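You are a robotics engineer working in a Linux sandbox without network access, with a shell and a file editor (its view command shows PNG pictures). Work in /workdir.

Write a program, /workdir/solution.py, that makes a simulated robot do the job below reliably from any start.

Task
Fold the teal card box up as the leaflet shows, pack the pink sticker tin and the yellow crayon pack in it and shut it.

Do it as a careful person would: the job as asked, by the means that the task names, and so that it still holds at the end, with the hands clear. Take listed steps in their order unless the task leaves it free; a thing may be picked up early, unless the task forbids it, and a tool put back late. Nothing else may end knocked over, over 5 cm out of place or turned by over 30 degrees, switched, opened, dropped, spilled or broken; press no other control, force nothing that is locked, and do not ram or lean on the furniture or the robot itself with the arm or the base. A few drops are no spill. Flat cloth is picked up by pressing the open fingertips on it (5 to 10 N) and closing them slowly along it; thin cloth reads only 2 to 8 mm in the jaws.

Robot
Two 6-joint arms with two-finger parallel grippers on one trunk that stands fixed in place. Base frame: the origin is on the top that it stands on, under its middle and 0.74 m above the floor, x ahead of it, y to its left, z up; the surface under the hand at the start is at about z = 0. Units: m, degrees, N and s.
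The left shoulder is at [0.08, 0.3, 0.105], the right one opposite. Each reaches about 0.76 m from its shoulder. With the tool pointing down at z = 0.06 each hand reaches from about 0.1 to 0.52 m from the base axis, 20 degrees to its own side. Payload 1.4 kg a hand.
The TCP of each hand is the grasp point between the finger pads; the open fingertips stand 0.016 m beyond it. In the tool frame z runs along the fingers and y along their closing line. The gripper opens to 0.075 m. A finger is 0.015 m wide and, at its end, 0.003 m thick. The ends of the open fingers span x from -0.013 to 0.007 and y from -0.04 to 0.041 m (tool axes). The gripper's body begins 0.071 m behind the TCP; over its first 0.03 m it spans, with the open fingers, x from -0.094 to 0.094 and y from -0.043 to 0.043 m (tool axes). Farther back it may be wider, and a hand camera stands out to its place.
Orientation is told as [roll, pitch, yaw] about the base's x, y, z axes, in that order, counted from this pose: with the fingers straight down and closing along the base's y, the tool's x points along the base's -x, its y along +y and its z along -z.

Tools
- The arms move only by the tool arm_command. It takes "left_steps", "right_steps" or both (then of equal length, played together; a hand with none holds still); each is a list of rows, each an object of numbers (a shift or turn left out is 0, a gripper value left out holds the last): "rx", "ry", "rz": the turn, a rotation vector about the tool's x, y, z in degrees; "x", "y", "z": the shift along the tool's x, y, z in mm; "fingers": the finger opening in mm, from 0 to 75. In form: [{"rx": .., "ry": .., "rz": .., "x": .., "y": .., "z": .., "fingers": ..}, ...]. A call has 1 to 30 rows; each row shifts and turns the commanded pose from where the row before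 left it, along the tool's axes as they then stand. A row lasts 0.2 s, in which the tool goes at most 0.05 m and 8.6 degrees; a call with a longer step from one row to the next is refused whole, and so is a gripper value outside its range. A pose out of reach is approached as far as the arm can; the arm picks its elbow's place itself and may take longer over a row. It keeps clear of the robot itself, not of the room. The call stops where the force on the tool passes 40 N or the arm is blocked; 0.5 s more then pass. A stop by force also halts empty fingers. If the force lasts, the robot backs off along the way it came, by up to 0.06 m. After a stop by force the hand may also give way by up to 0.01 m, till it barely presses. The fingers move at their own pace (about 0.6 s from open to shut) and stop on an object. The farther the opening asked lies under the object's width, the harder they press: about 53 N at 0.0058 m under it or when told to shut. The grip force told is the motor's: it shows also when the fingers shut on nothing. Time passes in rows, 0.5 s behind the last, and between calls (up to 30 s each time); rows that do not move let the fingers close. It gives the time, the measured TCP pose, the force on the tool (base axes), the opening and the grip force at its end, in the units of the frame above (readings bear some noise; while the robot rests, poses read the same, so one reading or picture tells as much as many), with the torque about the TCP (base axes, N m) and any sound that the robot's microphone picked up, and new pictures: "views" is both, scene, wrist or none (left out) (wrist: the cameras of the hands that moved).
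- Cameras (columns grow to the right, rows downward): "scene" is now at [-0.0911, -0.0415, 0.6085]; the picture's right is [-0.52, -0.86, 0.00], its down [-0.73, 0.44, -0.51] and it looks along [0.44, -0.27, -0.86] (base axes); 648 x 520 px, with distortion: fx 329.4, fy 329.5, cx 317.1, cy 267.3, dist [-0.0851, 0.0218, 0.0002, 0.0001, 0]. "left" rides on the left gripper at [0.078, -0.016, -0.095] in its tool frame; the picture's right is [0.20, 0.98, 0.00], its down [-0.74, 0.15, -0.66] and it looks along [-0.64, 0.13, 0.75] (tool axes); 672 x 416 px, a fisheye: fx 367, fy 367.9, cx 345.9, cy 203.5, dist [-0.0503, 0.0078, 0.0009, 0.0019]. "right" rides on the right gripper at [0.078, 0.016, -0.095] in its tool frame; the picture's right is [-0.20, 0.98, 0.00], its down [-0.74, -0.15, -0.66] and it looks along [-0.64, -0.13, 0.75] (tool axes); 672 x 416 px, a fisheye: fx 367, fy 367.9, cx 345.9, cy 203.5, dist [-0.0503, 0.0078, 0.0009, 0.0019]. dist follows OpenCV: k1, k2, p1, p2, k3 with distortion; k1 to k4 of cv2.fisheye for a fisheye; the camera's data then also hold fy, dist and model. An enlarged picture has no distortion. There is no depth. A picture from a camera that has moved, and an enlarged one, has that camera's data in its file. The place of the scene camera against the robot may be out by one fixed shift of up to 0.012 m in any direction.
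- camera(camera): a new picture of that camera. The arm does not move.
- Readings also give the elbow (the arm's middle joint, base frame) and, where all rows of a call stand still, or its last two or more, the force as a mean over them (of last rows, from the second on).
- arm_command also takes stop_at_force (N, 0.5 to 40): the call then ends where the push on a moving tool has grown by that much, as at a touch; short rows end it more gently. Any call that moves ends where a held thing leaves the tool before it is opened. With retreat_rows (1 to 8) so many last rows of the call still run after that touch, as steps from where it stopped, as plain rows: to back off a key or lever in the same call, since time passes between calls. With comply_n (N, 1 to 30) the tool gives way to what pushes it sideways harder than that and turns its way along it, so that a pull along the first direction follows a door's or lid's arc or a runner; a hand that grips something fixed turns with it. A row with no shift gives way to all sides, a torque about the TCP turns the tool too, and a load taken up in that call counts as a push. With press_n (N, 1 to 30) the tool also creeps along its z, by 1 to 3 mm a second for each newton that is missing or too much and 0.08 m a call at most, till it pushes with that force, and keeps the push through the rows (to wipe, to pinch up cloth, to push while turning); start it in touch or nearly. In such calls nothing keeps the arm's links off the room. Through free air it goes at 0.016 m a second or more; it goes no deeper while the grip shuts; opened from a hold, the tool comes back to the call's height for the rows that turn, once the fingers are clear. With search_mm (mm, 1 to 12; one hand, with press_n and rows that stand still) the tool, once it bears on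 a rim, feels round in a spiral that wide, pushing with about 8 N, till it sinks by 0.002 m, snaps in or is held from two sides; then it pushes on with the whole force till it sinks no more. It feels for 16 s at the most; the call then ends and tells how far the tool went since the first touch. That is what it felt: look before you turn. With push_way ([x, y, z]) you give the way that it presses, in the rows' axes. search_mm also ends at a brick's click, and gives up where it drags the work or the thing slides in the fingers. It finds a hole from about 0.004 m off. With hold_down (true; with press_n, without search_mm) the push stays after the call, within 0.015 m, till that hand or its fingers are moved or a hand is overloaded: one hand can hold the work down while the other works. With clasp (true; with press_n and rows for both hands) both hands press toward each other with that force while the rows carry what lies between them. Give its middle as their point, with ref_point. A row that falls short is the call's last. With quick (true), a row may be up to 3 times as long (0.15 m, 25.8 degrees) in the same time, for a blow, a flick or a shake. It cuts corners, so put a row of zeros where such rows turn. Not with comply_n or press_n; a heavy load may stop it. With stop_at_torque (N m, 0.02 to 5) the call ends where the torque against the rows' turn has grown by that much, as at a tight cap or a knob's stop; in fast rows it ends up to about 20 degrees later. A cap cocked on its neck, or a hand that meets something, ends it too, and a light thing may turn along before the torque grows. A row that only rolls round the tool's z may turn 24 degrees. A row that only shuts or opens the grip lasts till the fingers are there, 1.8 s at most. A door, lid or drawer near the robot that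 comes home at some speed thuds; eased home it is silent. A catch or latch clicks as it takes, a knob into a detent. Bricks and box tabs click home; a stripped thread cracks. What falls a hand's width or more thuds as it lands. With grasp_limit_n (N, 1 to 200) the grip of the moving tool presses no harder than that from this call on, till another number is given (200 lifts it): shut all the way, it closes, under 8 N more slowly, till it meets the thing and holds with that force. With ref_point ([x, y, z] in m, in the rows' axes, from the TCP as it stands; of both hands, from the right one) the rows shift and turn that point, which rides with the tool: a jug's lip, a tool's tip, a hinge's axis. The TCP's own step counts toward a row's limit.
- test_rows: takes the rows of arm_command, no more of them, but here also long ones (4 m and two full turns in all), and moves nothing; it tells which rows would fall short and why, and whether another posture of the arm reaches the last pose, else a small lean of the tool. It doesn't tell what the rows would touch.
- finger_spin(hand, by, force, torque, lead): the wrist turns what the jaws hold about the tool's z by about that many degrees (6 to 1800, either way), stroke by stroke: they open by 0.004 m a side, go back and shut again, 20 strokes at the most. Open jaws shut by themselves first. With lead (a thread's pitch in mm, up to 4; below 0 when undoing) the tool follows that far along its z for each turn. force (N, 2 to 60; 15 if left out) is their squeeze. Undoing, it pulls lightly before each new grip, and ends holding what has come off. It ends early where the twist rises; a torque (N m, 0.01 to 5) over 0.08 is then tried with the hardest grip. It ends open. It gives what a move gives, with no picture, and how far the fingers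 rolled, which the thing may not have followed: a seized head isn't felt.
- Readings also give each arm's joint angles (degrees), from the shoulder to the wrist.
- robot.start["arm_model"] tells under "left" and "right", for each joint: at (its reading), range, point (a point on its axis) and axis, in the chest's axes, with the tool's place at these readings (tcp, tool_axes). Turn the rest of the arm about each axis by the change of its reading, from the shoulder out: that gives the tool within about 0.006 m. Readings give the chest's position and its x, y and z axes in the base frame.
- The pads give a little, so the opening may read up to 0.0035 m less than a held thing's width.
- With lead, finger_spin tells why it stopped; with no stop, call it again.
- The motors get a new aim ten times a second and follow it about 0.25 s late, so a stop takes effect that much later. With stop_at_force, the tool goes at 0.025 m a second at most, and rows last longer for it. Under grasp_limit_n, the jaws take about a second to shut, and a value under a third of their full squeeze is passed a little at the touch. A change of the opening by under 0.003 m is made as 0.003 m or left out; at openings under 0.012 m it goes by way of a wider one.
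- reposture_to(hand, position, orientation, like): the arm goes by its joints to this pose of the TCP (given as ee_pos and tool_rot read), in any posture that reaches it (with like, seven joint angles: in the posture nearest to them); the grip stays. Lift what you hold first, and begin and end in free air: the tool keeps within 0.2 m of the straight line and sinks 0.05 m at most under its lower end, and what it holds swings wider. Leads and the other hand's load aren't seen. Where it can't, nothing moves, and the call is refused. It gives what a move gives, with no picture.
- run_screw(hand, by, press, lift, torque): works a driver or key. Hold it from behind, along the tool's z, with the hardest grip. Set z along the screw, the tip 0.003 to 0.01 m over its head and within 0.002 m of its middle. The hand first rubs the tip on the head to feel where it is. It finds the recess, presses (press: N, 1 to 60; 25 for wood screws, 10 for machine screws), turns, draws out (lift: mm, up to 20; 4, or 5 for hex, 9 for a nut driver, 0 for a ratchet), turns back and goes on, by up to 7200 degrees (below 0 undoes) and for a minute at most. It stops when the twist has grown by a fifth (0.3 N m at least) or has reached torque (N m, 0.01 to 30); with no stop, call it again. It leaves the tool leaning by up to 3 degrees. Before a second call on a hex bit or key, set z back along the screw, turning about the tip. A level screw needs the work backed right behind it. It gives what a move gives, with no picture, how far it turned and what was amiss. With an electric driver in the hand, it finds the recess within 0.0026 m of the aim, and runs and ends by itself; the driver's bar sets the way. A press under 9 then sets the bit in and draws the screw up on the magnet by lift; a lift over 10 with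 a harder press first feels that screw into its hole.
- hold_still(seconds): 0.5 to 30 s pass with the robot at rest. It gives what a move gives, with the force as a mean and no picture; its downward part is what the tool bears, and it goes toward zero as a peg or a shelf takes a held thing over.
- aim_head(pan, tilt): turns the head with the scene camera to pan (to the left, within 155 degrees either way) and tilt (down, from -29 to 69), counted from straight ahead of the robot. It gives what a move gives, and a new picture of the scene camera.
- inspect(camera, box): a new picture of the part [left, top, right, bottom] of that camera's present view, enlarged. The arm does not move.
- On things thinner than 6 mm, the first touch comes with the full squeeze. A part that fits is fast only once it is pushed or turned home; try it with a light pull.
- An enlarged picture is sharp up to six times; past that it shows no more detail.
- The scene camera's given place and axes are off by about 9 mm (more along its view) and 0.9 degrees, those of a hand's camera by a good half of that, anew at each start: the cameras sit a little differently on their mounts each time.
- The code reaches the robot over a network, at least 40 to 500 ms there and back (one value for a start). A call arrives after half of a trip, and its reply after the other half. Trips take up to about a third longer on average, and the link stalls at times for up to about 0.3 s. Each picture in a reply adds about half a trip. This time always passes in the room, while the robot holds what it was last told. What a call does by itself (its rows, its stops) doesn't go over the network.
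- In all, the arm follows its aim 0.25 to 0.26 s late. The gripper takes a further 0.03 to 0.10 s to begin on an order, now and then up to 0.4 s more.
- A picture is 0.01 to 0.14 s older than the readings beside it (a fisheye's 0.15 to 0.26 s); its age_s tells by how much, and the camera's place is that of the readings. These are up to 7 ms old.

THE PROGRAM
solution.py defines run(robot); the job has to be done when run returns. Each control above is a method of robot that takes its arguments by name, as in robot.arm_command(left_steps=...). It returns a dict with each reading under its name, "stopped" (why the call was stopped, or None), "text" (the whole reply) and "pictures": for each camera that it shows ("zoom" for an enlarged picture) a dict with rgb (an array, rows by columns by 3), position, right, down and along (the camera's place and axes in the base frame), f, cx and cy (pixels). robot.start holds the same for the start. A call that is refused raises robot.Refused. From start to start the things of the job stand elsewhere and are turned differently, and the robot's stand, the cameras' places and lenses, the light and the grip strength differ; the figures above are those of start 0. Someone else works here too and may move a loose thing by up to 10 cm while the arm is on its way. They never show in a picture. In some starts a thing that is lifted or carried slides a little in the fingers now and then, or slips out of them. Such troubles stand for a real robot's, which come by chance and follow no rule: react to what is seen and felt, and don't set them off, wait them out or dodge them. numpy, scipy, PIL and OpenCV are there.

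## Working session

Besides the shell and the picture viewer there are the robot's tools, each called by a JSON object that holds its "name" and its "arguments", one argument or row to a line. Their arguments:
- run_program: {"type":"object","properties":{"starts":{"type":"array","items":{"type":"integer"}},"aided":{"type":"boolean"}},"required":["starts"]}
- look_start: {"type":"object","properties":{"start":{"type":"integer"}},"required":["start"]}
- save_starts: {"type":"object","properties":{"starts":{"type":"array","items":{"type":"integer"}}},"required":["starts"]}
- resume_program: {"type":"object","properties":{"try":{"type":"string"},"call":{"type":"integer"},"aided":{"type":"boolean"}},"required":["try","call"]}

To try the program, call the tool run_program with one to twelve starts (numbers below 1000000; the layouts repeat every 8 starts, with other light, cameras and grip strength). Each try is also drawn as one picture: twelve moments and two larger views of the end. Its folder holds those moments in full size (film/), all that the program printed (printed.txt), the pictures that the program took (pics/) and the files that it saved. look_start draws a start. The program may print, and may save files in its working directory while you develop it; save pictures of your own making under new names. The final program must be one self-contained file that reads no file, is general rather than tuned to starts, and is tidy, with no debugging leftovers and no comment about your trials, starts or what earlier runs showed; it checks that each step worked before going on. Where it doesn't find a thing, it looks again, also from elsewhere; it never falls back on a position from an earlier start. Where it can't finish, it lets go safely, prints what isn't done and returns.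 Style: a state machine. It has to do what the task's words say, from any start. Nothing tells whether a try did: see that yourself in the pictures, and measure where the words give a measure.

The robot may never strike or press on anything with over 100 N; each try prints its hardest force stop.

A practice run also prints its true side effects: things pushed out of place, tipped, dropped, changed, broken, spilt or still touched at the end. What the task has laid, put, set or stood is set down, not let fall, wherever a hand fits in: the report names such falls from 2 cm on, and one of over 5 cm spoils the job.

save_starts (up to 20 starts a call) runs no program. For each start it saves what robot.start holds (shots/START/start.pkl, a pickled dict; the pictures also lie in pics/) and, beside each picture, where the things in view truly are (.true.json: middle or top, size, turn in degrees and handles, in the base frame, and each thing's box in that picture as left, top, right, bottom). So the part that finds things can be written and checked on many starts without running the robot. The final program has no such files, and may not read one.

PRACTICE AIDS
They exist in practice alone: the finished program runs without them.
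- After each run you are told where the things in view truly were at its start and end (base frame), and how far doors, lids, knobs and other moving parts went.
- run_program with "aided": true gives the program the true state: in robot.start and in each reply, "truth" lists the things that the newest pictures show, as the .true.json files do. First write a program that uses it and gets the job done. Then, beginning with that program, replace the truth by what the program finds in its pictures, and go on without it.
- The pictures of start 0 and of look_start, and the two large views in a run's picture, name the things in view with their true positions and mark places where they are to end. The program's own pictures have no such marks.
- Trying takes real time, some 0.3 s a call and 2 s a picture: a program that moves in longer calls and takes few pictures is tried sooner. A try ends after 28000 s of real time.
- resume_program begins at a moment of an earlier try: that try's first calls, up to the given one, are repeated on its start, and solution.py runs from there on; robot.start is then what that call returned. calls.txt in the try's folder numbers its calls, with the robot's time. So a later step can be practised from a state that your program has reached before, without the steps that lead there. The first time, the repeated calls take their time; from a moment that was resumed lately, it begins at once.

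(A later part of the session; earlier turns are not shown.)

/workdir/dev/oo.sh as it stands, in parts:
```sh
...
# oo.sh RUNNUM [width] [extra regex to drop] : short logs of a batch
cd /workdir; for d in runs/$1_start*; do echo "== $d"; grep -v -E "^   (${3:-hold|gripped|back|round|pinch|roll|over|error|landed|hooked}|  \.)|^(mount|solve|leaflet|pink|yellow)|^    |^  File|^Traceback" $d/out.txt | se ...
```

```bash
cd /workdir; cat dev/g.sh; for s in 25 26 27 33; do echo "== $s"; grep -n -E -A14 -m2 '^-- RollInnerWall' runs/079_start$s/out.txt | cut -c1-230; done
```

```text
#!/bin/bash
# g.sh RUN_startS 'pattern' N [width]: N lines from the first match on
cd /workdir; sed -E 's/array|np.float64//g; s/ +/ /g; s/\[ /[/g; s/\. / /g; s/\.\]/]/g; s/stopped in row/row/; s/the force on the tool passed its limit at//; s/\(the readings.*//' runs/$1/out.txt | awk -v p="$2" -v n=$3 '$0~p&&!f{f=1} f&&n-->0' | cut -c1-${4:-200}
== 25
158:-- RollInnerWall inner wall 7.6 right (-20, -24, 1) [90.4 20. ] [ 75. -76.] call 415
159-   hold l tip [90.8 21.  34.3] lag [-2.5  0.4  0.1] F [ 0.2  0.5 14.1] gap 2.0 box 226 102 -5 0 rs=92
160-   down r tip [-16.  -68.1  25.2] lag [ 0.7 -0.6  2.7] F [ 0.3 -0.8  3.9] gap 29.6 box 226 102 -5 0 rs=92 iw=89 fw=90 wt=64 lfe=92
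161-   squeezed r tip [-14.4 -78.4  23.8] lag [ 1.9 -0.6  1.2] F [-0.1 -0.1  0.5] gap 8.7 box 226 102 -5 0 rs=92 iw=112 fw=90 wt=68 lfe=90 ls=88
162-   pressed l tip [ 76.2 -77.6  63.1] lag [-2.1 -3.2  0.2] F [ 3.2  1.  20.5] gap 0.0 box 226 101 -5 0 rs=92 iw=112 fw=90 wt=68 lfe=90 ls=88
163-   pressed l tip [ 76.4 -77.   64.2] lag [-1.9 -2.5  0.2] F [0.9 0.3 9.6] gap 0.0 box 226 101 -5 0 rs=91 iw=112 fw=90 wt=68 lfe=90 ls=88
164-   gap r tip [-15.9 -75.7  23.9] lag [0.9 1.1 1.4] F [-0.3  0.4  0.9] gap 13.8 box 226 101 -5 0 iw=105 fw=90 wt=68 lfe=90 ls=88
165-   pressed l tip [ 74.4 -77.   57.4] lag [-3.9 -2.5  0.3] F [ 3.7  1.  28.2] gap 0.0 box 226 101 -5 0 iw=102 fw=90 wt=72 lfe=90 ls=88
166-   pressed l tip [ 75.9 -77.7  63.9] lag [-2.3 -3.2  0.2] F [ 1.8 -0.8 11.2] gap 0.0 box 226 101 -5 0 iw=102 fw=90 wt=71 lfe=90 ls=88
167-   gap r tip [-16.2 -76.1  23.8] lag [0.6 0.6 1.3] F [ 0.1 -1.9  1.3] gap 12.9 box 226 101 -5 0 iw=104 fw=90 wt=71 lfe=90 ls=88
168-   pressed l tip [ 74.  -76.5  57.2] lag [-4.3 -2.   0.3] F [ 5.1  1.4 29.7] gap 0.0 box 226 101 -5 0 iw=104 fw=90 wt=71 lfe=90 ls=88
169-   pressed l tip [ 75.8 -77.4  64.6] lag [-2.4 -3.   0.1] F [ 3.3 -1.4  7.9] gap 0.0 box 226 101 -5 0 iw=104 fw=90 wt=71 lfe=90 ls=88
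170-   gap r tip [-16.3 -75.7  23.4] lag [0.5 1.  0.8] F [0.5 1.3 0. ] gap 13.8 box 226 101 -5 0 iw=104 fw=90 wt=70 lfe=90 ls=88
171-   pressed l tip [ 73.8 -76.7  57.3] lag [-4.4 -2.3  0.3] F [ 5.   1.8 29.3] gap 0.0 box 226 101 -5 0 iw=102 fw=90 wt=71 lfe=90 ls=88
172-   pressed l tip [ 77.  -77.1  64.2] lag [-2.6 -3.1  0.1] F [-1.1  1.   5.1] gap 0.0 box 225 101 -5 0 iw=103 fw=90 wt=71 lfe=90 ls=88
--
195:-- RollInnerWall inner wall 2.6 right (-20, -24, 1) [90.4 20. ] [ 75. -76.] call 487
196-   hold l tip [89.5 23.3 33.5] lag [-1.8  1.8  0.1] F [-2.5  2.2 12.7] gap 2.0 box 222 126 -1 0 rs=92
197-   down r tip [-20.6 -71.6  25.8] lag [-1.8 -4.9  3.2] F [-2.  -3.8  3.8] gap 56.8 box 222 126 -1 0 rs=92 iw=102 fw=69 wt=17 ls=90
198-   squeezed r tip [-18.7 -73.3  25.9] lag [-0.   3.7  3.3] F [-0.2  1.6  6.7] gap 56.8 box 222 126 -1 0 rs=92 iw=102 fw=67 wt=17 ls=90
199-   pressed l tip [ 73.2 -76.6  61.2] lag [-2.2 -0.9  0.1] F [ 4.3 -0.6 21.1] gap 0.0 box 222 126 -1 0 rs=91 iw=102 fw=67 wt=17 ls=90
200-HITCH roll_inner_wall the inner wall has not gone down
201-   look 403 0.96 at [222. 127.  -1.] err [12.3 -0.6 -0. ] rfe+3 | wt=32 | STATE 514 18m
202-MOVE None -0.3
203--- RollInnerWall inner wall -0.3 right (-20, -24, 1) [90.4 20. ] [ 75. -76.] call 514
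204-   hold l tip [90.9 18.8 35.3] lag [-0.3 -1.6  0.1] F [-2.3 -0.5 12.3] gap 2.0 box 221 127 0 0 rs=92
205-   down r tip [-21.  -77.2  24.3] lag [-2.3 -9.5  1.7] F [-1.6 -4.9  7.5] gap 57.1 box 221 127 0 0 rs=92 iw=95 fw=65 wt=22 ls=89
206-   squeezed r tip [-19.2 -78.9  24.8] lag [-0.5 -0.9  2.2] F [0.2 0.2 5.4] gap 57.0 box 221 127 0 0 rs=92 iw=96 fw=63 wt=22 ls=89
207-   pressed l tip [ 75.6 -77.9  62.2] lag [-1.1 -1.5  0.2] F [ 3.2  0.3 19. ] gap 0.0 box 220 127 0 1 iw=96 fw=62 wt=23 ls=90
208-HITCH roll_inner_wall the inner wall has not gone down
209-   look 429 0.97 at [221. 127.   1.] err [12.5 -0.3 -0.1] rfe+13 iw-4 |  | STATE 542 19m
== 26
153:-- RollInnerWall inner wall 10.2 right (-45, -24, 1) [90.4 20. ] [ 75. -76.] call 432
154-   hold l tip [90.2 20.9 35.3] lag [-0.2  0.9 -0. ] F [-0.6 -0.7 12.9] gap 2.0 box 218 207 15 0 rs=92 rfe=88
155-   down r tip [-43.2 -65.9  26. ] lag [1.8 1.8 3.4] F [-0.4 -1.9  3.9] gap 30.8 box 218 207 15 0 rs=92 rfe=90 fw=90 iw=140 wt=10 lfe=90
156-   squeezed r tip [-42.  -76.1  25.4] lag [3.  1.8 2.9] F [0.1 0.1 2.7] gap 11.2 box 218 207 15 0 rs=92 rfe=90 fw=91 iw=128 wt=47 lfe=90
157-   pressed l tip [ 74.5 -75.4  64.1] lag [-0.6  0.7  0.1] F [-0.3  1.1 19.3] gap 0.0 box 218 207 15 1 rs=92 rfe=90 fw=90 iw=121 wt=59 lfe=90
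158-   pressed l tip [ 74.3 -75.3  65.1] lag [-0.7  0.7  0. ] F [-1.   0.6 10.5] gap 0.0 box 218 207 15 0 rs=92 rfe=90 fw=90 iw=120 wt=59 lfe=90
159-   gap r tip [-42.  -75.8  23.4] lag [2.1 2.3 0.9] F [1.2 0.  0.4] gap 13.7 box 217 207 15 0 rs=91 rfe=90 fw=90 iw=115 wt=58
160-   pressed l tip [ 73.6 -74.1  58.7] lag [-2.4  2.3 -0. ] F [-1.2 -0.  29. ] gap 0.0 box 217 207 15 0 rs=91 rfe=90 fw=90 iw=104 wt=71
161-   pressed l tip [ 75.3 -75.8  64.1] lag [-0.6  0.6  0. ] F [-2.1  1.   8.1] gap 0.0 box 217 207 15 0 rs=91 rfe=90 fw=90 iw=104 wt=70
162-   gap r tip [-43.1 -78.2  23.3] lag [1.6 1.1 0.8] F [1.1 1.3 2.1] gap 8.5 box 218 208 14 0 rs=91 rfe=90 fw=90 iw=111 wt=69
163-   pressed l tip [ 73.2 -73.8  58.4] lag [-2.2  2.7 -0. ] F [-0.3  0.2 30.1] gap 0.0 box 218 208 14 0 rs=91 rfe=90 fw=90 iw=111 wt=70
164-   pressed l tip [ 75.  -75.4  64.5] lag [-0.3  1.   0. ] F [-0.6  0.9  8. ] gap 0.0 box 218 208 14 0 rs=91 rfe=90 fw=90 iw=111 wt=69
165-   gap r tip [-42.7 -76.5  23.6] lag [2.  2.8 1. ] F [0.2 0.1 0.3] gap 14.6 box 218 208 14 0 rs=90 rfe=90 fw=90 iw=107 wt=67
166-   pressed l tip [ 73.2 -73.6  58.3] lag [-2.6  1.8 -0. ] F [-0.2  0.  30.4] gap 0.0 box 218 207 14 0 rs=90 rfe=90 fw=90 iw=103 wt=71
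167-   pressed l tip [ 75.  -75.2  64.2] lag [-0.4  0.5  0. ] F [-0.2  1.7  5.5] gap 0.0 box 218 207 14 0 rs=90 rfe=90 fw=89 iw=103 wt=70
--
179:-- RollInnerWall inner wall 2.9 right (-45, -24, 1) [90.4 20. ] [ 75. -76.] call 475
180-   register left 135 0.76 [ 2.  -1.8 -0.5]
181-   hold l tip [89.3 20.6 35.7] lag [-1.1  0.6 -0. ] F [-2.4  0.9 12.4] gap 2.2 box 216 214 15 0 rs=92 rfe=89
182-   down r tip [-44.8 -73.2  23.7] lag [-1.8 -3.5  1.1] F [-1.7 -5.5  0.7] gap 57.2 box 215 215 14 0 rs=92 rfe=89 fw=68 iw=102 wt=16
183-   squeezed r tip [-42.7 -74.9  24. ] lag [0.  5.1 1.5] F [1.1 2.2 3.2] gap 57.4 box 215 215 14 0 rs=92 rfe=89 fw=67 iw=102 wt=17
184-   pressed l tip [ 75.  -73.7  59.1] lag [-1.1  1.2  0.1] F [-1.2  0.7 21.5] gap 0.0 box 216 214 14 0 rs=92 rfe=89 fw=67 iw=101 wt=17
185-HITCH roll_inner_wall the inner wall has not gone down
186-   look 381 0.97 at [215. 215.  14.] err [12.5 -5.5 -1.7] rfe+6 iw+10 | wt=28 | STATE 504 18m
187-MOVE None 1.3
188--- RollInnerWall inner wall 1.3 right (-45, -24, 1) [90.4 20. ] [ 75. -76.] call 504
189-   hold l tip [89.2 19.6 35.6] lag [-1.2 -0.4 -0. ] F [-1.2  2.4  9. ] gap 2.0 box 215 215 15 0 rs=92 rfe=89
190-   down r tip [-44.2 -71.7  22.1] lag [-0.8 -4.5 -0.5] F [-2.5 -4.6 -1.4] gap 56.9 box 214 214 14 0 rs=92 rfe=89 fw=71 iw=102 wt=14
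191-   squeezed r tip [-42.7 -75.3  20.8] lag [ 0.6  2.1 -1.8] F [ 0.3  2.2 -0.5] gap 56.9 box 214 214 14 0 rs=92 rfe=89 fw=67 iw=101 wt=17
192-   pressed l tip [ 76.5 -73.2  59.8] lag [-0.1  1.   0.1] F [-2.1  1.8 19.2] gap 0.0 box 214 213 15 0 rs=92 rfe=89 fw=67 iw=101 wt=18
193-HITCH roll_inner_wall the inner wall has not gone down
== 27
164:-- RollInnerWall inner wall 7.6 right (-45, -24, 1) [90.4 20. ] [ 75. -76.] call 448
165-   hold l tip [89.7 22.2 34.3] lag [-0.7  1.2  0. ] F [-2.3  0.7 10.7] gap 2.0 box 234 154 4 0 rs=92
166-   down r tip [-44.  -67.9  25.3] lag [ 1.  -0.2  2.8] F [-0.4 -2.6  2.6] gap 30.0 box 234 155 4 0 rs=92 rfe=90 iw=97 wt=58 fw=89 lfe=90
167-   squeezed r tip [-41.7 -78.3  23.5] lag [ 2.  -0.2  1. ] F [-0.6 -2.4  0.6] gap 8.6 box 233 155 4 0 rs=92 rfe=90 iw=120 wt=59 fw=90 lfe=90
168-   pressed l tip [ 73.8 -76.5  65.1] lag [-1.2 -0.5 -0. ] F [ 2.5  3.5 21.5] gap 0.0 box 234 155 4 0 rs=92 rfe=90 iw=120 wt=60 fw=90 lfe=90
169-   pressed l tip [ 74.2 -76.7  66.2] lag [-0.8 -0.8  0. ] F [-0.7  3.3  7.3] gap 0.0 box 234 155 4 0 rs=92 rfe=90 iw=120 wt=60 fw=90 lfe=90
170-   gap r tip [-42.6 -75.5  23.5] lag [1.7 1.3 0.9] F [-0.5 -1.5  0.2] gap 13.7 box 233 154 4 0 rs=92 rfe=90 iw=114 wt=60 fw=90 lfe=90
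171-   pressed l tip [ 73.3 -78.2  58.5] lag [-3.3 -4.5  0. ] F [ 0.5  6.2 28.3] gap 0.0 box 233 153 4 4 bw=-2 rs=91 rfe=90 iw=107 wt=70 fw=90 lfe=90
172-stopped in row 5 (right hand): the held thing left the tool; the commanded pose is now the measured one
173-   pressed l tip [ 74.7 -76.4  65.4] lag [-1.2 -4.1 -0. ] F [ 1.7  0.9 12.8] gap 0.0 box 234 152 3 0 rs=91 rfe=90 iw=105 wt=70 fw=90 lfe=90
174-   gap r tip [-43.6 -76.7  23.4] lag [ 0.5 -1.4  0.8] F [-0.2 -0.3 -0.3] gap 11.3 box 234 152 3 0 rs=91 rfe=90 iw=108 wt=70 fw=90 lfe=90
175-   pressed l tip [ 72.6 -76.7  58.2] lag [-3.7 -4.7  0. ] F [ 1.4  5.3 30.7] gap 0.0 box 234 152 3 2 bw=-2 rs=91 rfe=90 iw=108 wt=70 fw=90 lfe=90
176-   pressed l tip [ 75.  -76.1  65.5] lag [-1.3 -4.2  0. ] F [-0.9  2.5  5.6] gap 0.0 box 234 152 3 0 rs=91 rfe=90 iw=109 wt=69 fw=90 lfe=90
177-   gap r tip [-44.3 -74.8  23.9] lag [ 0.1 -0.7  1.3] F [-0.3 -1.9 -0.1] gap 15.2 box 234 151 4 0 rs=89 rfe=90 iw=105 wt=68 fw=90 lfe=90
178-   pressed l tip [ 72.4 -77.4  58.2] lag [-3.6 -6.   0. ] F [ 1.4  4.6 29.7] gap 0.0 box 234 151 3 2 bw=-2 rs=89 rfe=90 iw=102 wt=72 fw=89 lfe=90
--
197:-- RollInnerWall inner wall 5.5 right (-45, -24, 1) [90.4 20. ] [ 75. -76.] call 503
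198-   hold l tip [91.  21.1 36.4] lag [-2.1 -0.3  0. ] F [-2.2  0.4 10.7] gap 2.0 box 237 149 -2 0 rs=92 rfe=89
199-   down r tip [-41.2 -75.1  27.5] lag [-0.2 -7.   5. ] F [-1.3 -2.6  4. ] gap 57.7 box 237 149 -2 0 rs=92 rfe=89 iw=101 wt=18 fw=67 ls=90 lfe=93
200-   squeezed r tip [-39.7 -77.3  28. ] lag [1.3 1.2 5.4] F [-0.1  3.   4.8] gap 57.7 box 237 149 -2 0 rs=92 rfe=89 iw=100 wt=18 fw=65 ls=90
201-   pressed l tip [ 78.2 -76.1  61. ] lag [-0.5 -0.9 -0. ] F [ 1.2  2.8 21.1] gap 0.0 box 237 149 -2 0 rs=91 rfe=89 iw=100 wt=19 fw=65 ls=90
202-HITCH roll_inner_wall the inner wall has not gone down
203-   look 395 0.95 at [238. 149.  -2.] err [-0.4  3.9  1.5] iw-3 | wt=34 | STATE 529 19m
204--- Straighten right side 14.2 left  call 529
205-   closer 146 0.73 151 0.79
206-   register left 146 0.73 [-0.1 -0.6  0.7]
207-   gripped l tip [92.4 -0.7 32.5] lag [-0.8 -0.2 -0.8] F [-0.2  0.4  0.1] gap 2.3 box 239 149 -2 0 
208-   upright l tip [88.5 -1.3 33.5] lag [-0.8 -1.3  0. ] F [2.5 0.2 1.6] gap 2.7 box 238 149 -2 0 rs=92 rfe=89
209-   look 394 0.96 at [237. 149.  -2.] err [-0.1  3.6  1.4]  |  | STATE 538 19m
210-MOVE None -5.0
211-MOVE None -5.0
== 33
156:-- RollInnerWall inner wall 10.6 right (-20, -24, 1) [90.4 20. ] [ 75. -76.] call 415
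157-   hold l tip [90.1 21.8 35.2] lag [-1.1  1.4  0.1] F [ 0.9 -0.8 13.5] gap 2.1 box 236 136 -1 0 rs=92 rfe=88
158-   down r tip [-17.6 -68.   24.8] lag [ 1.1 -0.3  2.2] F [-0.2 -2.6  3.6] gap 30.8 box 236 136 -1 0 rs=92 rfe=90 iw=89 fw=90 wt=63 lfe=92
159-   squeezed r tip [-16.5 -79.4  23.4] lag [ 2.1 -1.4  0.8] F [-0.1  1.2  2.8] gap 8.4 box 236 136 -1 0 rs=92 rfe=90 iw=113 fw=90 wt=67 lfe=90
160-   pressed l tip [ 74.6 -78.5  63.4] lag [-1.5 -1.5  0.2] F [ 0.4  2.1 20.8] gap 0.0 box 236 137 -1 0 rs=91 rfe=90 iw=114 fw=90 wt=66 lfe=90
161-   pressed l tip [ 74.4 -78.2  64.6] lag [-1.6 -1.2  0.1] F [ 2.1 -0.9  9.7] gap 0.0 box 236 137 -1 0 rs=91 rfe=90 iw=114 fw=90 wt=66 lfe=90
162-   gap r tip [-17.8 -77.4  22.9] lag [1.2 1.5 0.4] F [0.9 1.3 2. ] gap 13.6 box 236 137 -1 0 rs=91 rfe=90 iw=107 fw=90 wt=67 lfe=90
163-   pressed l tip [ 72.6 -77.7  57.3] lag [-3.5 -0.7  0.3] F [ 3.9  1.7 28.7] gap 0.0 box 236 137 -1 0 rs=91 rfe=90 iw=103 fw=90 wt=71 lfe=90
164-   pressed l tip [ 74.3 -78.7  64.1] lag [-1.7 -1.7  0.2] F [ 0.7  1.9 10.6] gap 0.0 box 236 137 -1 0 rs=91 rfe=90 iw=103 fw=90 wt=71 lfe=90
165-   gap r tip [-17.2 -77.9  22.7] lag [1.5 1.1 0.2] F [-0.5 -2.1 -0.4] gap 12.9 box 236 137 -1 0 rs=91 rfe=90 iw=105 fw=90 wt=70 lfe=90
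166-   pressed l tip [ 72.6 -77.2  57.6] lag [-3.9 -0.4  0.2] F [ 5.8  2.1 29. ] gap 0.0 box 236 137 -1 0 rs=91 rfe=90 iw=104 fw=90 wt=71 lfe=90
167-   pressed l tip [ 74.4 -78.1  64.5] lag [-2.  -1.5  0.1] F [0.1 0.7 7.1] gap 0.0 box 236 137 -1 0 rs=91 rfe=90 iw=105 fw=90 wt=70 lfe=90
168-   gap r tip [-18.1 -77.1  22.2] lag [ 0.5  1.9 -0.4] F [-0.6  2.5  0. ] gap 14.7 box 236 137 -2 0 rs=91 rfe=90 iw=102 fw=89 wt=71 lfe=90
169-   pressed l tip [ 73.7 -77.4  57. ] lag [-4.1 -1.   0.3] F [ 4.9  0.7 29.7] gap 0.0 box 235 137 -2 0 rs=91 rfe=90 iw=101 fw=89 wt=72 lfe=90
170-   pressed l tip [ 75.7 -78.   64.2] lag [-2.1 -1.7  0.1] F [ 2.1 -0.5  8.6] gap 0.0 box 235 137 -2 0 rs=91 rfe=90 iw=101 fw=89 wt=72 lfe=90
--
181:-- RollInnerWall inner wall 7.5 right (-20, -24, 1) [90.4 20. ] [ 75. -76.] call 459
182-   hold l tip [90.  19.8 35.7] lag [-1.3 -0.6  0.1] F [-1.   1.6 10.4] gap 2.1 box 234 141 -1 0 rs=92 rfe=89
183-   down r tip [-18.4 -70.8  24.9] lag [-0.9 -4.   2.3] F [-1.4 -3.3  5.3] gap 56.0 box 233 140 -1 0 rs=92 rfe=89 iw=104 fw=72 wt=13 lfe=88
184-   squeezed r tip [-16.5 -72.   25.3] lag [0.8 5.  2.8] F [-0.6  1.1  7.4] gap 56.0 box 233 140 -1 0 rs=92 rfe=89 iw=104 fw=71 wt=13 lfe=88
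185-   pressed l tip [ 76.3 -75.3  60.9] lag [-0.5  0.1  0.2] F [ 2.7 -0.9 21.1] gap 0.0 box 233 140 -1 0 rfe=88 iw=105 fw=70 wt=14 lfe=88 ls=90
186-HITCH roll_inner_wall the inner wall has not gone down
187-   look 405 0.97 at [234. 142.   0.] err [11.7 -1.3 -0.1] rfe+15 | wt=30 | STATE 486 18m
188-MOVE None -1.2
189--- RollInnerWall inner wall -1.2 right (-45, -24, 1) [90.4 45. ] [ 75. -76.] call 486
190-   closer 255 0.64 237 0.78
191-   register left 255 0.64 [0.6 0.2 1.4]
192-   hold l tip [88.6 44.7 34.2] lag [-0.2  0.5  0. ] F [ 0.1  0.7 12.5] gap 2.1 box 236 142 0 0 rs=92 rfe=89
193-   down r tip [-48.1 -78.   24.2] lag [-1.8 -9.6  1.6] F [-2.2 -4.4  3.3] gap 57.0 box 235 143 0 0 rs=92 rfe=89 iw=94 fw=64 wt=22
194-   squeezed r tip [-46.6 -80.2  23.5] lag [-0.2 -1.5  1. ] F [-0.4  0.7  5.2] gap 57.0 box 235 143 0 0 rs=92 rfe=89 iw=94 fw=62 wt=23
195-   pressed l tip [ 73.7 -76.1  63.1] lag [-1.4 -0.1  0.1] F [-0.8 -0.5 20.2] gap 0.0 box 235 143 0 1 iw=94 bw=-2 fw=62 wt=25 lfe=88 ls=90
```

```bash
cd /workdir && for s in 24 28 29 30 32 34 39; do echo "== $s"; grep -n -E -A12 -m1 '^-- RollInnerWall' runs/079_start$s/out.txt | cut -c1-200; done
```

```text
== 24
160:-- RollInnerWall inner wall 10.8 right (-45, -24, 1) [90.4 20. ] [ 75. -76.] call 460
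161-   hold l tip [92.7 20.3 35.3] lag [-0.8 -0.2 -0. ] F [ 1.1 -0.5 13.2] gap 2.2 box 276 44 -19 0 rs=92
162-   down r tip [-41.5 -68.3  24.5] lag [ 0.  -0.5  1.9] F [-0.6 -1.8  2.4] gap 29.6 box 276 44 -19 0 iw=110 wt=43 fw=90 lfe=90 rfe=90 rs=92
163-   squeezed r tip [-40.3 -78.6  22.7] lag [ 1.2 -0.5  0.2] F [ 0.6 -1.8  0.1] gap 8.1 box 276 44 -19 0 iw=123 wt=56 fw=90 lfe=90 rfe=90 rs=92
164-   pressed l tip [ 77.6 -75.7  61.9] lag [-1.  -0.1  0. ] F [-0.8  1.2 19.7] gap 0.0 box 276 44 -19 0 iw=121 wt=59 fw=90 lfe=90 rfe=90 rs=92
165-   pressed l tip [ 77.7 -75.4  63.5] lag [-0.9  0.1  0. ] F [-2.4  3.2  6.5] gap 0.0 box 276 44 -19 0 iw=121 wt=59 fw=90 lfe=90 rfe=90 rs=92
166-   gap r tip [-41.8 -76.1  22.8] lag [0.3 0.9 0.2] F [-0.  -0.5 -1.2] gap 13.7 box 276 43 -19 0 iw=115 wt=59 fw=90 rs=91
167-   pressed l tip [ 75.2 -74.7  53.5] lag [-2.7  0.4  0.1] F [-3.9  2.6 28.3] gap 0.0 box 276 43 -19 1 iw=104 wt=71 fw=90 rs=89
168-   pressed l tip [ 77.4 -74.9  62.1] lag [-0.8 -0.2  0. ] F [-2.3  2.7 10.2] gap 0.0 box 276 43 -19 0 iw=104 wt=71 fw=90 rs=89
169-   gap r tip [-42.  -78.5  22.7] lag [ 0.7 -0.3  0.1] F [ 0.1 -2.   0. ] gap 10.0 box 277 44 -19 0 iw=109 wt=69 fw=90 lfe=90 rfe=90 rs=88
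170-   pressed l tip [ 74.6 -75.2  53.7] lag [-2.8  1.1  0.1] F [-2.2  2.2 30. ] gap 0.0 box 277 44 -19 0 iw=109 wt=69 fw=90 lfe=90 rfe=90 rs=88
171-   pressed l tip [ 76.1 -75.4  63.2] lag [-0.8 -0.1  0. ] F [0.  0.3 8.4] gap 0.0 box 277 43 -19 0 iw=110 wt=69 fw=90 rs=88
172-   gap r tip [-41.5 -75.8  22.7] lag [0.3 1.3 0.1] F [ 0.2 -1.6 -0.6] gap 15.2 box 276 43 -19 0 iw=104 wt=67 fw=89 rs=88
== 28
162:-- RollInnerWall inner wall 7.1 right (-45, -24, 1) [90.4 45. ] [ 75. -76.] call 462
163-   hold l tip [90.  45.5 34.7] lag [-0.4  0.4 -0. ] F [ 0.  -0.9 12.9] gap 1.9 box 226 164 19 0 rs=91 rfe=88
164-stopped in row 13 (right hand): the held thing left the tool; the commanded pose is now the measured one
165-   down r tip [-38.9 -71.9  29.8] lag [0. 0. 0.] F [-0.5 -0.2  0.5] gap 30.0 box 226 165 18 0 rs=92 rfe=90 iw=102 fw=90 wt=49 lfe=91
166-   squeezed r tip [-38.3 -82.3  29.7] lag [ 0.3 -0.1 -0.1] F [1.  4.1 3.2] gap 8.1 box 226 165 18 0 rs=92 rfe=90 iw=122 fw=90 wt=58 lfe=90
167-   pressed l tip [ 77.3 -76.2  66.8] lag [0.4 0.5 0.1] F [-0.  -3.4 21.1] gap 0.0 box 226 165 18 0 rs=92 rfe=90 iw=121 fw=90 wt=59 ls=88 lfe=90
168-   pressed l tip [ 77.4 -76.1  67.7] lag [0.6 0.6 0. ] F [-1.3 -1.9 10.4] gap 0.0 box 226 165 18 0 rs=92 rfe=90 iw=120 fw=90 wt=59 ls=88 lfe=90
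169-   gap r tip [-38.1 -80.8  29.2] lag [ 0.9  1.2 -0.6] F [-0.7  0.4  0.2] gap 13.3 box 226 165 18 0 rs=91 rfe=90 iw=114 fw=90 wt=59 ls=88 lfe=90
170-   pressed l tip [ 76.1 -72.9  61. ] lag [-0.8  3.9 -0.1] F [-0.7 -4.8 29.6] gap 0.0 box 226 165 19 0 rs=91 rfe=90 iw=104 fw=90 wt=70 ls=88 lfe=90
171-   pressed l tip [ 77.4 -74.9  66.9] lag [ 0.5  1.8 -0. ] F [-1.6  0.4  7.7] gap 0.0 box 226 165 19 0 rs=91 rfe=90 iw=104 fw=90 wt=70 ls=88 lfe=90
172-   gap r tip [-38.7 -80.9  29.2] lag [-0.2  1.4 -0.6] F [0.8 1.2 2.5] gap 9.6 box 226 165 18 0 rs=90 rfe=90 iw=110 fw=90 wt=69 ls=88 lfe=90
173-   pressed l tip [ 76.5 -72.5  61.4] lag [-0.9  3.8 -0.1] F [-0.  -5.  29.6] gap 0.0 box 226 165 18 0 rs=90 rfe=90 iw=110 fw=90 wt=69 ls=88 lfe=90
174-   pressed l tip [ 77.7 -74.6  67. ] lag [ 0.4  1.6 -0. ] F [-2.3  1.   6.7] gap 0.0 box 226 165 18 0 rs=90 rfe=90 iw=111 fw=90 wt=69 ls=88 lfe=90
== 29
190:-- RollInnerWall inner wall 7.1 right (-45, -24, 1) [90.4 20. ] [ 75. -76.] call 515
191-   hold l tip [92.7 20.2 34.5] lag [ 0.3 -0.2  0. ] F [-2.3  1.  11.4] gap 1.9 box 255 70 -14 0 
192-stopped in row 12 (right hand): the held thing left the tool; the commanded pose is now the measured one
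193-   down r tip [-40.9 -68.3  27. ] lag [0. 0. 0.] F [-0.2 -0.3  0.4] gap 29.5 box 255 71 -14 0 iw=128 wt=22 fw=90 rfe=90 lfe=90
194-   squeezed r tip [-40.1 -78.4  26.9] lag [ 0.8  0.1 -0.1] F [ 0.  -4.   0.3] gap 9.1 box 255 71 -14 0 iw=125 wt=52 fw=91 rfe=90 lfe=90
195-   pressed l tip [ 77.5 -75.7  63.6] lag [-0.4  0.2  0.2] F [-0.7  0.5 18.7] gap 0.0 box 255 71 -14 1 iw=120 wt=59 fw=90 rfe=90 lfe=90 ls=88
196-   pressed l tip [ 76.4 -75.9  65.2] lag [-0.2  0.5  0.1] F [ 1.   0.4 10.3] gap 0.0 box 256 71 -14 0 iw=120 wt=59 fw=90 rfe=90 lfe=90 ls=88
197-   gap r tip [-42.1 -76.6  26.9] lag [ 0.2  0.3 -0.1] F [-0.3 -0.4  0.4] gap 13.7 box 255 70 -13 0 iw=114 wt=58 fw=90 lfe=90 ls=88
198-   pressed l tip [ 75.7 -74.2  55.8] lag [-2.   0.8  0.2] F [-1.7  2.2 28.7] gap 0.0 box 255 70 -14 1 iw=103 wt=71 fw=90 lfe=90 ls=88
199-   pressed l tip [ 77.7 -74.8  63.6] lag [0.1 0.1 0.1] F [-1.1  1.2 11.1] gap 0.0 box 255 70 -14 1 iw=103 wt=71 fw=90 lfe=90 ls=88
200-   gap r tip [-41.9 -78.3  26.8] lag [ 0.3 -0.5 -0.1] F [0.6 0.9 0.8] gap 10.1 box 256 70 -14 0 iw=109 wt=69 fw=90 lfe=90 ls=88
201-   pressed l tip [ 74.3 -74.   56. ] lag [-2.1  1.7  0.2] F [-1.7  2.2 28.1] gap 0.0 box 256 70 -14 0 iw=109 wt=69 fw=90 lfe=90 ls=88
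202-   pressed l tip [ 76.5 -74.8  64.3] lag [0.2 0.7 0.1] F [-2.2  1.6  6.1] gap 0.0 box 256 70 -14 0 iw=110 wt=70 fw=90 lfe=90 ls=88
== 30
145:-- RollInnerWall inner wall 9.9 right (-45, -24, 1) [90.4 20. ] [ 75. -76.] call 406
146-   hold l tip [91.9 19.6 33.4] lag [ 0.3 -0.3 -0. ] F [-0.2 -0.5 12.2] gap 2.1 box 302 111 -18 0 
147-   down r tip [-42.7 -69.4  25.8] lag [ 0.6 -0.8  3.2] F [ 0.8 -2.5  5.7] gap 30.1 box 302 111 -18 0 iw=136 wt=14 lfe=90 fw=90 rfe=90
148-   squeezed r tip [-42.4 -79.6  24.9] lag [ 0.9 -0.8  2.3] F [-0.7 -2.8  3.1] gap 9.0 box 302 111 -18 0 iw=125 wt=53 lfe=90 fw=91 rfe=90
149-   pressed l tip [ 75.6 -78.5  63.6] lag [-1.4 -2.6 -0.2] F [ 0.9  4.1 20. ] gap 0.0 box 302 111 -18 0 iw=120 wt=59 lfe=90 fw=90 rfe=90
150-   pressed l tip [ 75.9 -78.4  64.9] lag [-1.1 -2.5 -0.2] F [-2.1  2.3 10.4] gap 0.0 box 302 111 -18 0 iw=120 wt=59 lfe=90 fw=90 rfe=90
151-   gap r tip [-42.9 -78.1  23.5] lag [0.4 0.7 0.9] F [-0.7 -2.7 -0.1] gap 13.8 box 302 111 -18 0 iw=115 wt=58 lfe=90 fw=90 rfe=90
152-   pressed l tip [ 73.6 -81.   55.8] lag [-3.5 -5.1 -0.2] F [ 0.7  4.6 28.6] gap 0.0 box 302 111 -18 3 bw=-2 iw=106 wt=70 lfe=90 fw=90 rfe=90
153-stopped in row 5 (right hand): the held thing left the tool; the commanded pose is now the measured one
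154-   pressed l tip [ 75.6 -79.   64. ] lag [-1.2 -4.1 -0.1] F [-0.5  1.8  9.9] gap 0.0 box 302 110 -19 1 iw=106 wt=69 lfe=90 fw=90 rfe=90
155-   gap r tip [-43.8 -80.   23.6] lag [ 0.1 -1.4  1. ] F [0.  0.2 0.8] gap 8.5 box 303 110 -19 0 iw=111 wt=69 lfe=90 fw=90 rfe=90
156-   pressed l tip [ 72.7 -77.8  55.9] lag [-3.8 -3.2 -0.1] F [ 0.2  5.4 30.1] gap 0.0 box 303 110 -19 0 iw=111 wt=70 lfe=90 fw=90 rfe=90
157-   pressed l tip [ 75.2 -77.8  64.5] lag [-1.2 -3.2 -0.1] F [-1.   1.5  8.5] gap 0.0 box 303 110 -19 0 iw=111 wt=69 lfe=90 fw=90 rfe=90
== 32
124:-- RollInnerWall inner wall 11.0 right (-45, -24, 1) [90.4 20. ] [ 75. -76.] call 363
125-   hold l tip [91.1 21.6 34.7] lag [-1.3  1.2  0. ] F [-0.4 -1.  12.1] gap 2.2 box 287 67 -11 0 rs=92
126-stopped in row 12 (right hand): the held thing left the tool; the commanded pose is now the measured one
127-   down r tip [-41.5 -67.4  26.8] lag [0. 0. 0.] F [-0.3 -1.3  1.8] gap 29.6 box 287 67 -11 0 iw=131 wt=21 fw=90 lfe=90 rfe=90 rs=92
128-   squeezed r tip [-41.4 -77.6  26.3] lag [ 0.1  0.  -0.5] F [ 0.5  1.4 -0.1] gap 8.5 box 287 67 -11 0 iw=124 wt=55 fw=91 lfe=90 rfe=90 rs=92
129-   pressed l tip [ 76.4 -73.1  60.5] lag [-0.4  1.6  0. ] F [-1.   2.1 21.4] gap 0.0 box 287 66 -11 0 iw=121 wt=59 fw=90 lfe=90 rfe=90 rs=92
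130-   pressed l tip [ 76.6 -73.3  62.2] lag [-0.2  1.4  0. ] F [-1.5  2.1  8.5] gap 0.0 box 287 66 -11 0 iw=121 wt=59 fw=90 lfe=90 rfe=90 rs=92
131-   gap r tip [-42.3 -75.8  26.8] lag [-0.8 -0.6 -0. ] F [0.1 1.2 0.8] gap 13.7 box 286 65 -10 0 iw=115 wt=59 fw=90 lfe=90 rfe=90 rs=90
132-   pressed l tip [ 76.2 -71.2  52.1] lag [-1.7  2.1  0. ] F [-2.1  2.9 30.1] gap 0.0 box 286 65 -11 0 iw=104 wt=71 fw=90 lfe=90 rfe=90 rs=90
133-   pressed l tip [ 78.  -72.   60.9] lag [0.1 1.2 0. ] F [-1.7  1.7 11.8] gap 0.0 box 286 65 -11 0 iw=104 wt=70 fw=90 lfe=90 rfe=90 rs=90
134-   gap r tip [-43.  -78.4  26.6] lag [-1.3 -1.7 -0.2] F [ 0.3 -1.7  0.4] gap 8.9 box 287 66 -11 0 iw=111 wt=69 fw=90 lfe=90 rfe=90 rs=88
135-   pressed l tip [ 75.2 -72.1  52. ] lag [-1.7  2.6  0.1] F [-3.1  2.7 29.4] gap 0.0 box 287 66 -11 0 iw=111 wt=69 fw=90 lfe=90 rfe=90 rs=88
136-   pressed l tip [ 76.9 -73.6  61.4] lag [0.1 1.1 0. ] F [-1.1  1.9  6.5] gap 0.0 box 287 66 -11 0 iw=111 wt=69 fw=90 lfe=90 rfe=90 rs=88
== 34
122:-- RollInnerWall inner wall 11.4 right (-45, -24, 1) [90.4 20. ] [ 75. -76.] call 351
123-   register left 180 0.77 [ 8.  -0.2  1.3]
124-   hold l tip [96.1 20.4 35. ] lag [ 1.2 -0.6 -0. ] F [ 1.5 -0.9 10.4] gap 2.1 box 217 177 12 0 rs=92
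125-   down r tip [-36.8 -68.2  27. ] lag [1.8 1.4 4.5] F [ 0.5 -0.4  3.7] gap 30.4 box 217 177 12 0 rs=92 rfe=90 fw=90 iw=86 wt=65 lfe=90
126-   squeezed r tip [-35.8 -79.5  24.6] lag [2.5 0.4 2.1] F [-1.7 -1.8 -0.5] gap 8.6 box 217 177 12 0 rs=92 rfe=90 fw=90 iw=114 wt=65 lfe=90
127-   pressed l tip [ 80.4 -76.6  61.1] lag [-0.7  0.1  0.2] F [-1.7  2.4 19.9] gap 0.0 box 217 178 12 0 rs=91 rfe=90 fw=90 iw=115 wt=65 lfe=90
128-   pressed l tip [ 80.  -76.9  61.8] lag [-1.  -0.2  0.1] F [ 0.   1.4 11.2] gap 0.0 box 217 178 12 0 rs=91 rfe=90 fw=90 iw=115 wt=65 lfe=90
129-   gap r tip [-36.9 -77.2  25. ] lag [2.1 2.4 2.4] F [-0.3  0.6  1.8] gap 13.8 box 217 177 12 0 rs=89 rfe=90 fw=90 iw=108 wt=65 lfe=90
130-   pressed l tip [ 78.8 -75.4  55.3] lag [-2.2  0.6  0.1] F [-2.5  2.5 30.9] gap 0.0 box 217 177 12 1 rs=89 rfe=90 fw=90 iw=103 wt=71 lfe=90
131-   pressed l tip [ 80.6 -76.9  61.3] lag [-0.4 -0.9  0.2] F [-1.9  1.1  9.3] gap 0.0 box 217 177 12 1 rs=89 rfe=90 fw=90 iw=103 wt=71 lfe=90
132-   gap r tip [-37.8 -79.3  24.2] lag [1.5 1.2 1.6] F [ 0.6 -0.2  1.4] gap 9.1 box 217 178 12 0 rs=89 rfe=90 fw=90 iw=110 wt=70 lfe=90
133-SOUND heard click, click
134-   pressed l tip [ 78.8 -75.6  54. ] lag [-2.   1.5  0.1] F [-2.1  2.6 28. ] gap 0.0 box 217 178 12 1 rs=89 rfe=90 fw=90 iw=100 wt=81 lfe=90
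== 39
148:-- RollInnerWall inner wall 8.1 right (-45, -24, 1) [90.4 20. ] [ 75. -76.] call 436
149-   hold l tip [91.  23.4 36.4] lag [-1.2  2.4 -0. ] F [-1.6  0.1 12.5] gap 2.0 box 199 -154 84 0 rs=92 rfe=88
150-   down r tip [-38.7 -71.2  23.6] lag [ 2.3 -2.3  1. ] F [0.4 0.2 3.7] gap 30.8 box 198 -155 84 0 lfe=90 fw=89 wt=75 iw=80 rs=91 rfe=90
151-   squeezed r tip [-39.  -81.1  23. ] lag [ 1.8 -1.9  0.4] F [ 0.4  0.2 -0.5] gap 8.6 box 198 -155 84 0 lfe=90 fw=90 wt=70 iw=110 rs=91 rfe=90
152-   pressed l tip [ 78.5 -73.6  57.9] lag [-0.9  2.9  0. ] F [ 5.8  2.7 19.6] gap 0.0 box 197 -155 84 0 lfe=90 fw=90 wt=70 iw=110 rs=91 rfe=90
153-   pressed l tip [ 78.1 -74.   59.6] lag [-1.3  2.5  0. ] F [ 4.5  2.3 10.9] gap 0.0 box 197 -155 84 0 lfe=90 fw=90 wt=70 iw=110 rs=91 rfe=90
154-   gap r tip [-38.5 -81.2  22.4] lag [ 1.9 -0.8 -0.2] F [-0.4  0.1  0.3] gap 13.7 box 197 -155 84 0 lfe=90 fw=90 wt=70 iw=109 rs=91 rfe=90
155-   pressed l tip [ 79.2 -75.2  50.4] lag [-1.8 -0.6 -0. ] F [ 8.9  2.8 29. ] gap 0.0 box 198 -156 84 4 lfe=90 fw=90 wt=70 iw=109 bw=-2 rs=91 rfe=90
156-   pressed l tip [ 77.9 -74.9  59.8] lag [-4.  -0.3 -0. ] F [2.9 2.9 8.7] gap 0.0 box 198 -157 83 1 lfe=90 fw=90 wt=70 iw=109 rs=91 rfe=90
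157-   gap r tip [-38.9 -81.2  22.1] lag [-0.8 -1.8 -0.5] F [-0.5 -1.2  0.8] gap 10.1 box 198 -157 83 0 lfe=90 fw=90 wt=69 iw=109 rs=91 rfe=90
158-   pressed l tip [ 80.6 -71.7  50.3] lag [-2.8  2.3 -0. ] F [10.7  4.7 30.6] gap 0.0 box 198 -158 83 0 lfe=90 fw=90 wt=69 iw=109 rs=91 rfe=90
159-   pressed l tip [ 77.4 -73.7  59.8] lag [-4.5  0.9 -0. ] F [2.9 2.6 6.6] gap 0.0 box 198 -157 83 0 lfe=90 fw=90 wt=71 iw=109 rs=91 rfe=90
160-   gap r tip [-38.9 -80.   21.7] lag [-1.1 -0.5 -0.8] F [-0.  -1.2 -0.2] gap 14.8 box 198 -157 83 0 lfe=90 fw=90 wt=70 iw=109 rs=91 rfe=90
```

```bash
cd /workdir && for s in 24 28 29 30 32 34 39; do echo "== $s"; grep -B2 -A2 'SOUND heard click' runs/079_start$s/out.txt | sed -E 's/ +/ /g; s/lag \[[^]]*\]//; s/box [0-9]* -?[0-9]* -?[0-9]*//' | cut -c1-150; grep -c '^-- RollInnerWall' runs/079_start$s/out.txt; done; sed -n 1,110p src/a_geom.py
```

```text
== 24
 gap r tip [-45.2 -78. 22.7]  F [1.3 0.5 2.3] gap 8.9  0 iw=108 wt=72 fw=90 rs=88
 pressed l tip [ 73.8 -76. 53.2]  F [-2.6 2.3 29.4] gap 0.0  1 iw=107 wt=73 fw=90 rs=88
SOUND heard click, click
 look 394 0.96 at [278. 43. -19.] err [1.8 3.5 1. ] | rs=89 fw=90 wt=89 iw=90 | STATE 502 18m
MOVE [271.7 39.7 20.5] 12.2
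1
== 28
 pressed l tip [ 77.5 -74.7 67. ]  F [-1.7 0. 6.7] gap 0.0  0 rfe=90 iw=99 fw=90 wt=72 ls=88 lfe=90
 gap r tip [-38.8 -81.9 29.1]  F [0. 1.5 0. ] gap 9.2  0 rfe=90 iw=110 fw=90 wt=70 ls=88 lfe=90
SOUND heard click, click
 pressed l tip [ 76.8 -72.4 60. ]  F [-0.6 -4.7 28.9] gap 0.0  0 rfe=90 iw=100 fw=90 wt=81 ls=89 lfe=90
 look 367 0.96 at [225. 166. 18.] err [11.6 -1.3 -0.3] | ls=89 rfe=90 lfe=90 fw=90 wt=88 iw=91 | STATE 499 16m
1
== 29
 gap r tip [-41.7 -78.7 26.7]  F [ 0.1 0.1 -0.3] gap 8.4  0 iw=111 wt=69 fw=90 lfe=90 ls=88
 pressed l tip [ 74.8 -75.2 55.8]  F [-3.3 3.1 26.9] gap 0.0  1 iw=110 wt=70 fw=90 lfe=90 ls=88
SOUND heard click, click
 pressed l tip [ 76.4 -76.3 62.2]  F [-2.9 1.9 13.4] gap 0.0  0 iw=100 wt=80 fw=90 lfe=90 ls=89
 gap r tip [-41.9 -78.3 26.6]  F [-0.1 -0. -0.7] gap 18.2  0 iw=99 wt=80 fw=90 lfe=90 ls=89
1
== 30
 gap r tip [-42.6 -80.8 23.7]  F [-1.2 1.2 2.2] gap 9.2  0 iw=111 wt=69 lfe=90 fw=90 rfe=90
 pressed l tip [ 73. -78.2 55.5]  F [-0.2 5. 28.3] gap 0.0  1 iw=107 wt=74 lfe=90 fw=90 rfe=90
SOUND heard click, click
 pressed l tip [ 75.3 -78.2 62.4]  F [-0. 1.9 14.9] gap 0.0  0 iw=100 wt=80 lfe=90 fw=90 rfe=90
 gap r tip [-43. -80.6 23.3]  F [-0.6 -0.4 -0.1] gap 18.4  1 iw=99 wt=80 lfe=90 fw=90 rfe=90
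1
== 32
 pressed l tip [ 76.1 -74. 60.3]  F [-2.5 2.6 12.7] gap 0.0  1 iw=109 wt=69 fw=90 lfe=90 rfe=90 rs=88
 gap r tip [-42.2 -78.1 26.6]  F [0.4 0.4 0.1] gap 9.2  0 iw=109 wt=71 fw=90 lfe=90 rfe=90 rs=88
SOUND heard click, click
 pressed l tip [ 74.5 -71.7 50.7]  F [-2.8 2.3 29.1] gap 0.0  0 iw=100 wt=80 fw=90 lfe=90 rfe=90 rs=89
 look 409 0.98 at [289. 65. -11.] err [0.1 3.1 1. ] | rs=89 fw=90 wt=91 iw=88 | STATE 407 14m
1
== 34
 pressed l tip [ 80.6 -76.9 61.3]  F [-1.9 1.1 9.3] gap 0.0  1 rs=89 rfe=90 fw=90 iw=103 wt=71 lfe=90
 gap r tip [-37.8 -79.3 24.2]  F [ 0.6 -0.2 1.4] gap 9.1  0 rs=89 rfe=90 fw=90 iw=110 wt=70 lfe=90
SOUND heard click, click
 pressed l tip [ 78.8 -75.6 54. ]  F [-2.1 2.6 28. ] gap 0.0  1 rs=89 rfe=90 fw=90 iw=100 wt=81 lfe=90
 look 343 0.96 at [218. 177. 11.] err [11.4 -5.1 -1.8] | lfe=90 fw=90 wt=92 iw=88 | STATE 382 13m
1
== 39
 pressed l tip [ 78.4 -73.8 59.9]  F [2.9 1.9 6.5] gap 0.0  0 lfe=90 fw=90 wt=70 iw=109 rs=91 rfe=90
 gap r tip [-36.2 -81.6 21.6]  F [-0. 1.5 -0.3] gap 9.0  0 lfe=90 fw=90 wt=69 iw=111 rs=91 rfe=90
SOUND heard click, click
 pressed l tip [ 79.5 -71.8 49.1]  F [ 9.5 5.1 29.7] gap 0.0  0 lfe=90 fw=90 wt=81 iw=100 rs=91 rfe=90
 look 318 0.89 at [ 198. -161. 82.] err [-11.5 -2.4 -0.7] | rs=91 rfe=90 lfe=90 fw=90 wt=91 iw=89 l=-3 | STATE 474 17m
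1
import collections
import contextlib
import functools
import itertools
import math
import re

import cv2
import numpy as np
from scipy import optimize
from scipy.spatial import ConvexHull, cKDTree
from scipy.spatial.transform import Rotation

HANDS = ("left", "right")
OTHER = {"left": "right", "right": "left"}
CHANCE = np.random.default_rng(0)


# ---------------------------------------------------------------- frames (4 x 4, mm, degrees)

def shift(x=0.0, y=0.0, z=0.0):
    frame = np.eye(4)
    frame[:3, 3] = x, y, z
    return frame


def spin(axis, angle):
    i, j = {"x": (1, 2), "y": (2, 0), "z": (0, 1)}[axis]
    c, s = math.cos(math.radians(angle)), math.sin(math.radians(angle))
    frame = np.eye(4)
    frame[i, i], frame[i, j], frame[j, i], frame[j, j] = c, -s, s, c
    return frame


def twist(vector):
    """Frame from a rotation vector and a shift."""
    frame = shift(*vector[3:6])
    frame[:3, :3] = cv2.Rodrigues(np.radians(vector[:3]))[0]
    return frame


def untwist(frame):
    return np.r_[Rotation.from_matrix(frame[:3, :3]).as_rotvec(degrees=True), frame[:3, 3]]


def inverse(frame):
    out = np.eye(4)
    out[:3, :3] = frame[:3, :3].T
    out[:3, 3] = -out[:3, :3] @ frame[:3, 3]
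    return out


def carry(frame, points):
    return np.asarray(points, float) @ frame[:3, :3].T + frame[:3, 3]


def planar(x, y, yaw):
    return shift(x, y) @ spin("z", yaw)


def unplanar(frame):
    return np.array([frame[0, 3], frame[1, 3], math.degrees(math.atan2(frame[1, 0], frame[0, 0]))])


def between(a, b, step, turn):
    """Poses from a (left out) to b, at most step mm and turn degrees apart."""
    change = untwist(inverse(a) @ b)
    count = math.ceil(max(np.linalg.norm(change[3:]) / step, np.linalg.norm(change[:3]) / turn, 0.5) - 1e-6)
    return [a @ twist(change * (i + 1) / count) for i in range(count)]


def unit(vector):
    return vector / (np.linalg.norm(vector, axis=-1, keepdims=True) + 1e-12)


def dot(a, b):
    return (a * b).sum(-1)


def cross(a, b):
    return a[..., [1, 2, 0]] * b[..., [2, 0, 1]] - a[..., [2, 0, 1]] * b[..., [1, 2, 0]]


# ---------------------------------------------------------------- the arms

FOOT = {"left": np.array([60.0, 300.0, 0.0]), "right": np.array([60.0, -300.0, 0.0])}
SHOULDER_OUT, SHOULDER_UP = 20.0, 105.0
UPPER_ARM, FOREARM, WRIST_LINK, ELBOW_BEND = 264.0, 252.2, 73.9, math.radians(13.76)
WRIST_IN_TOOL = np.array([-44.1, 0.0, -166.5])
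JOINT_RANGE = np.array([[-148, 148], [-88, 118], [29, 175], [-88, 88], [-88, 88], [-118, 118]], float)
UP = np.array([0.0, 0.0, 1.0])
DOWN = np.diag([-1.0, 1.0, -1.0, 1.0])
TIP = 16.0
WIDE = 75.0


def arm_plane(azimuth):
    c, s = np.cos(azimuth), np.sin(azimuth)
    return np.stack([c, s, 0 * c], -1), np.stack([-s, c, 0 * c], -1)


def joints_for(hand, pose):
    """Joint angles for one tool pose or a stack of them."""
    x, z = pose[..., :3, 0], pose[..., :3, 2]
    wrist = pose[..., :3, 3] + pose[..., :3, :3] @ WRIST_IN_TOOL - FOOT[hand]
    azimuth = np.arctan2(wrist[..., 1], wrist[..., 0])
    out, side = arm_plane(azimuth)
    pitch = np.arctan2(dot(z, out), z[..., 2]) % (2 * np.pi)
    normal = out * np.cos(pitch)[..., None] - UP * np.sin(pitch)[..., None]
    reach = dot(wrist, out) - SHOULDER_OUT - WRIST_LINK * np.sin(pitch)
```

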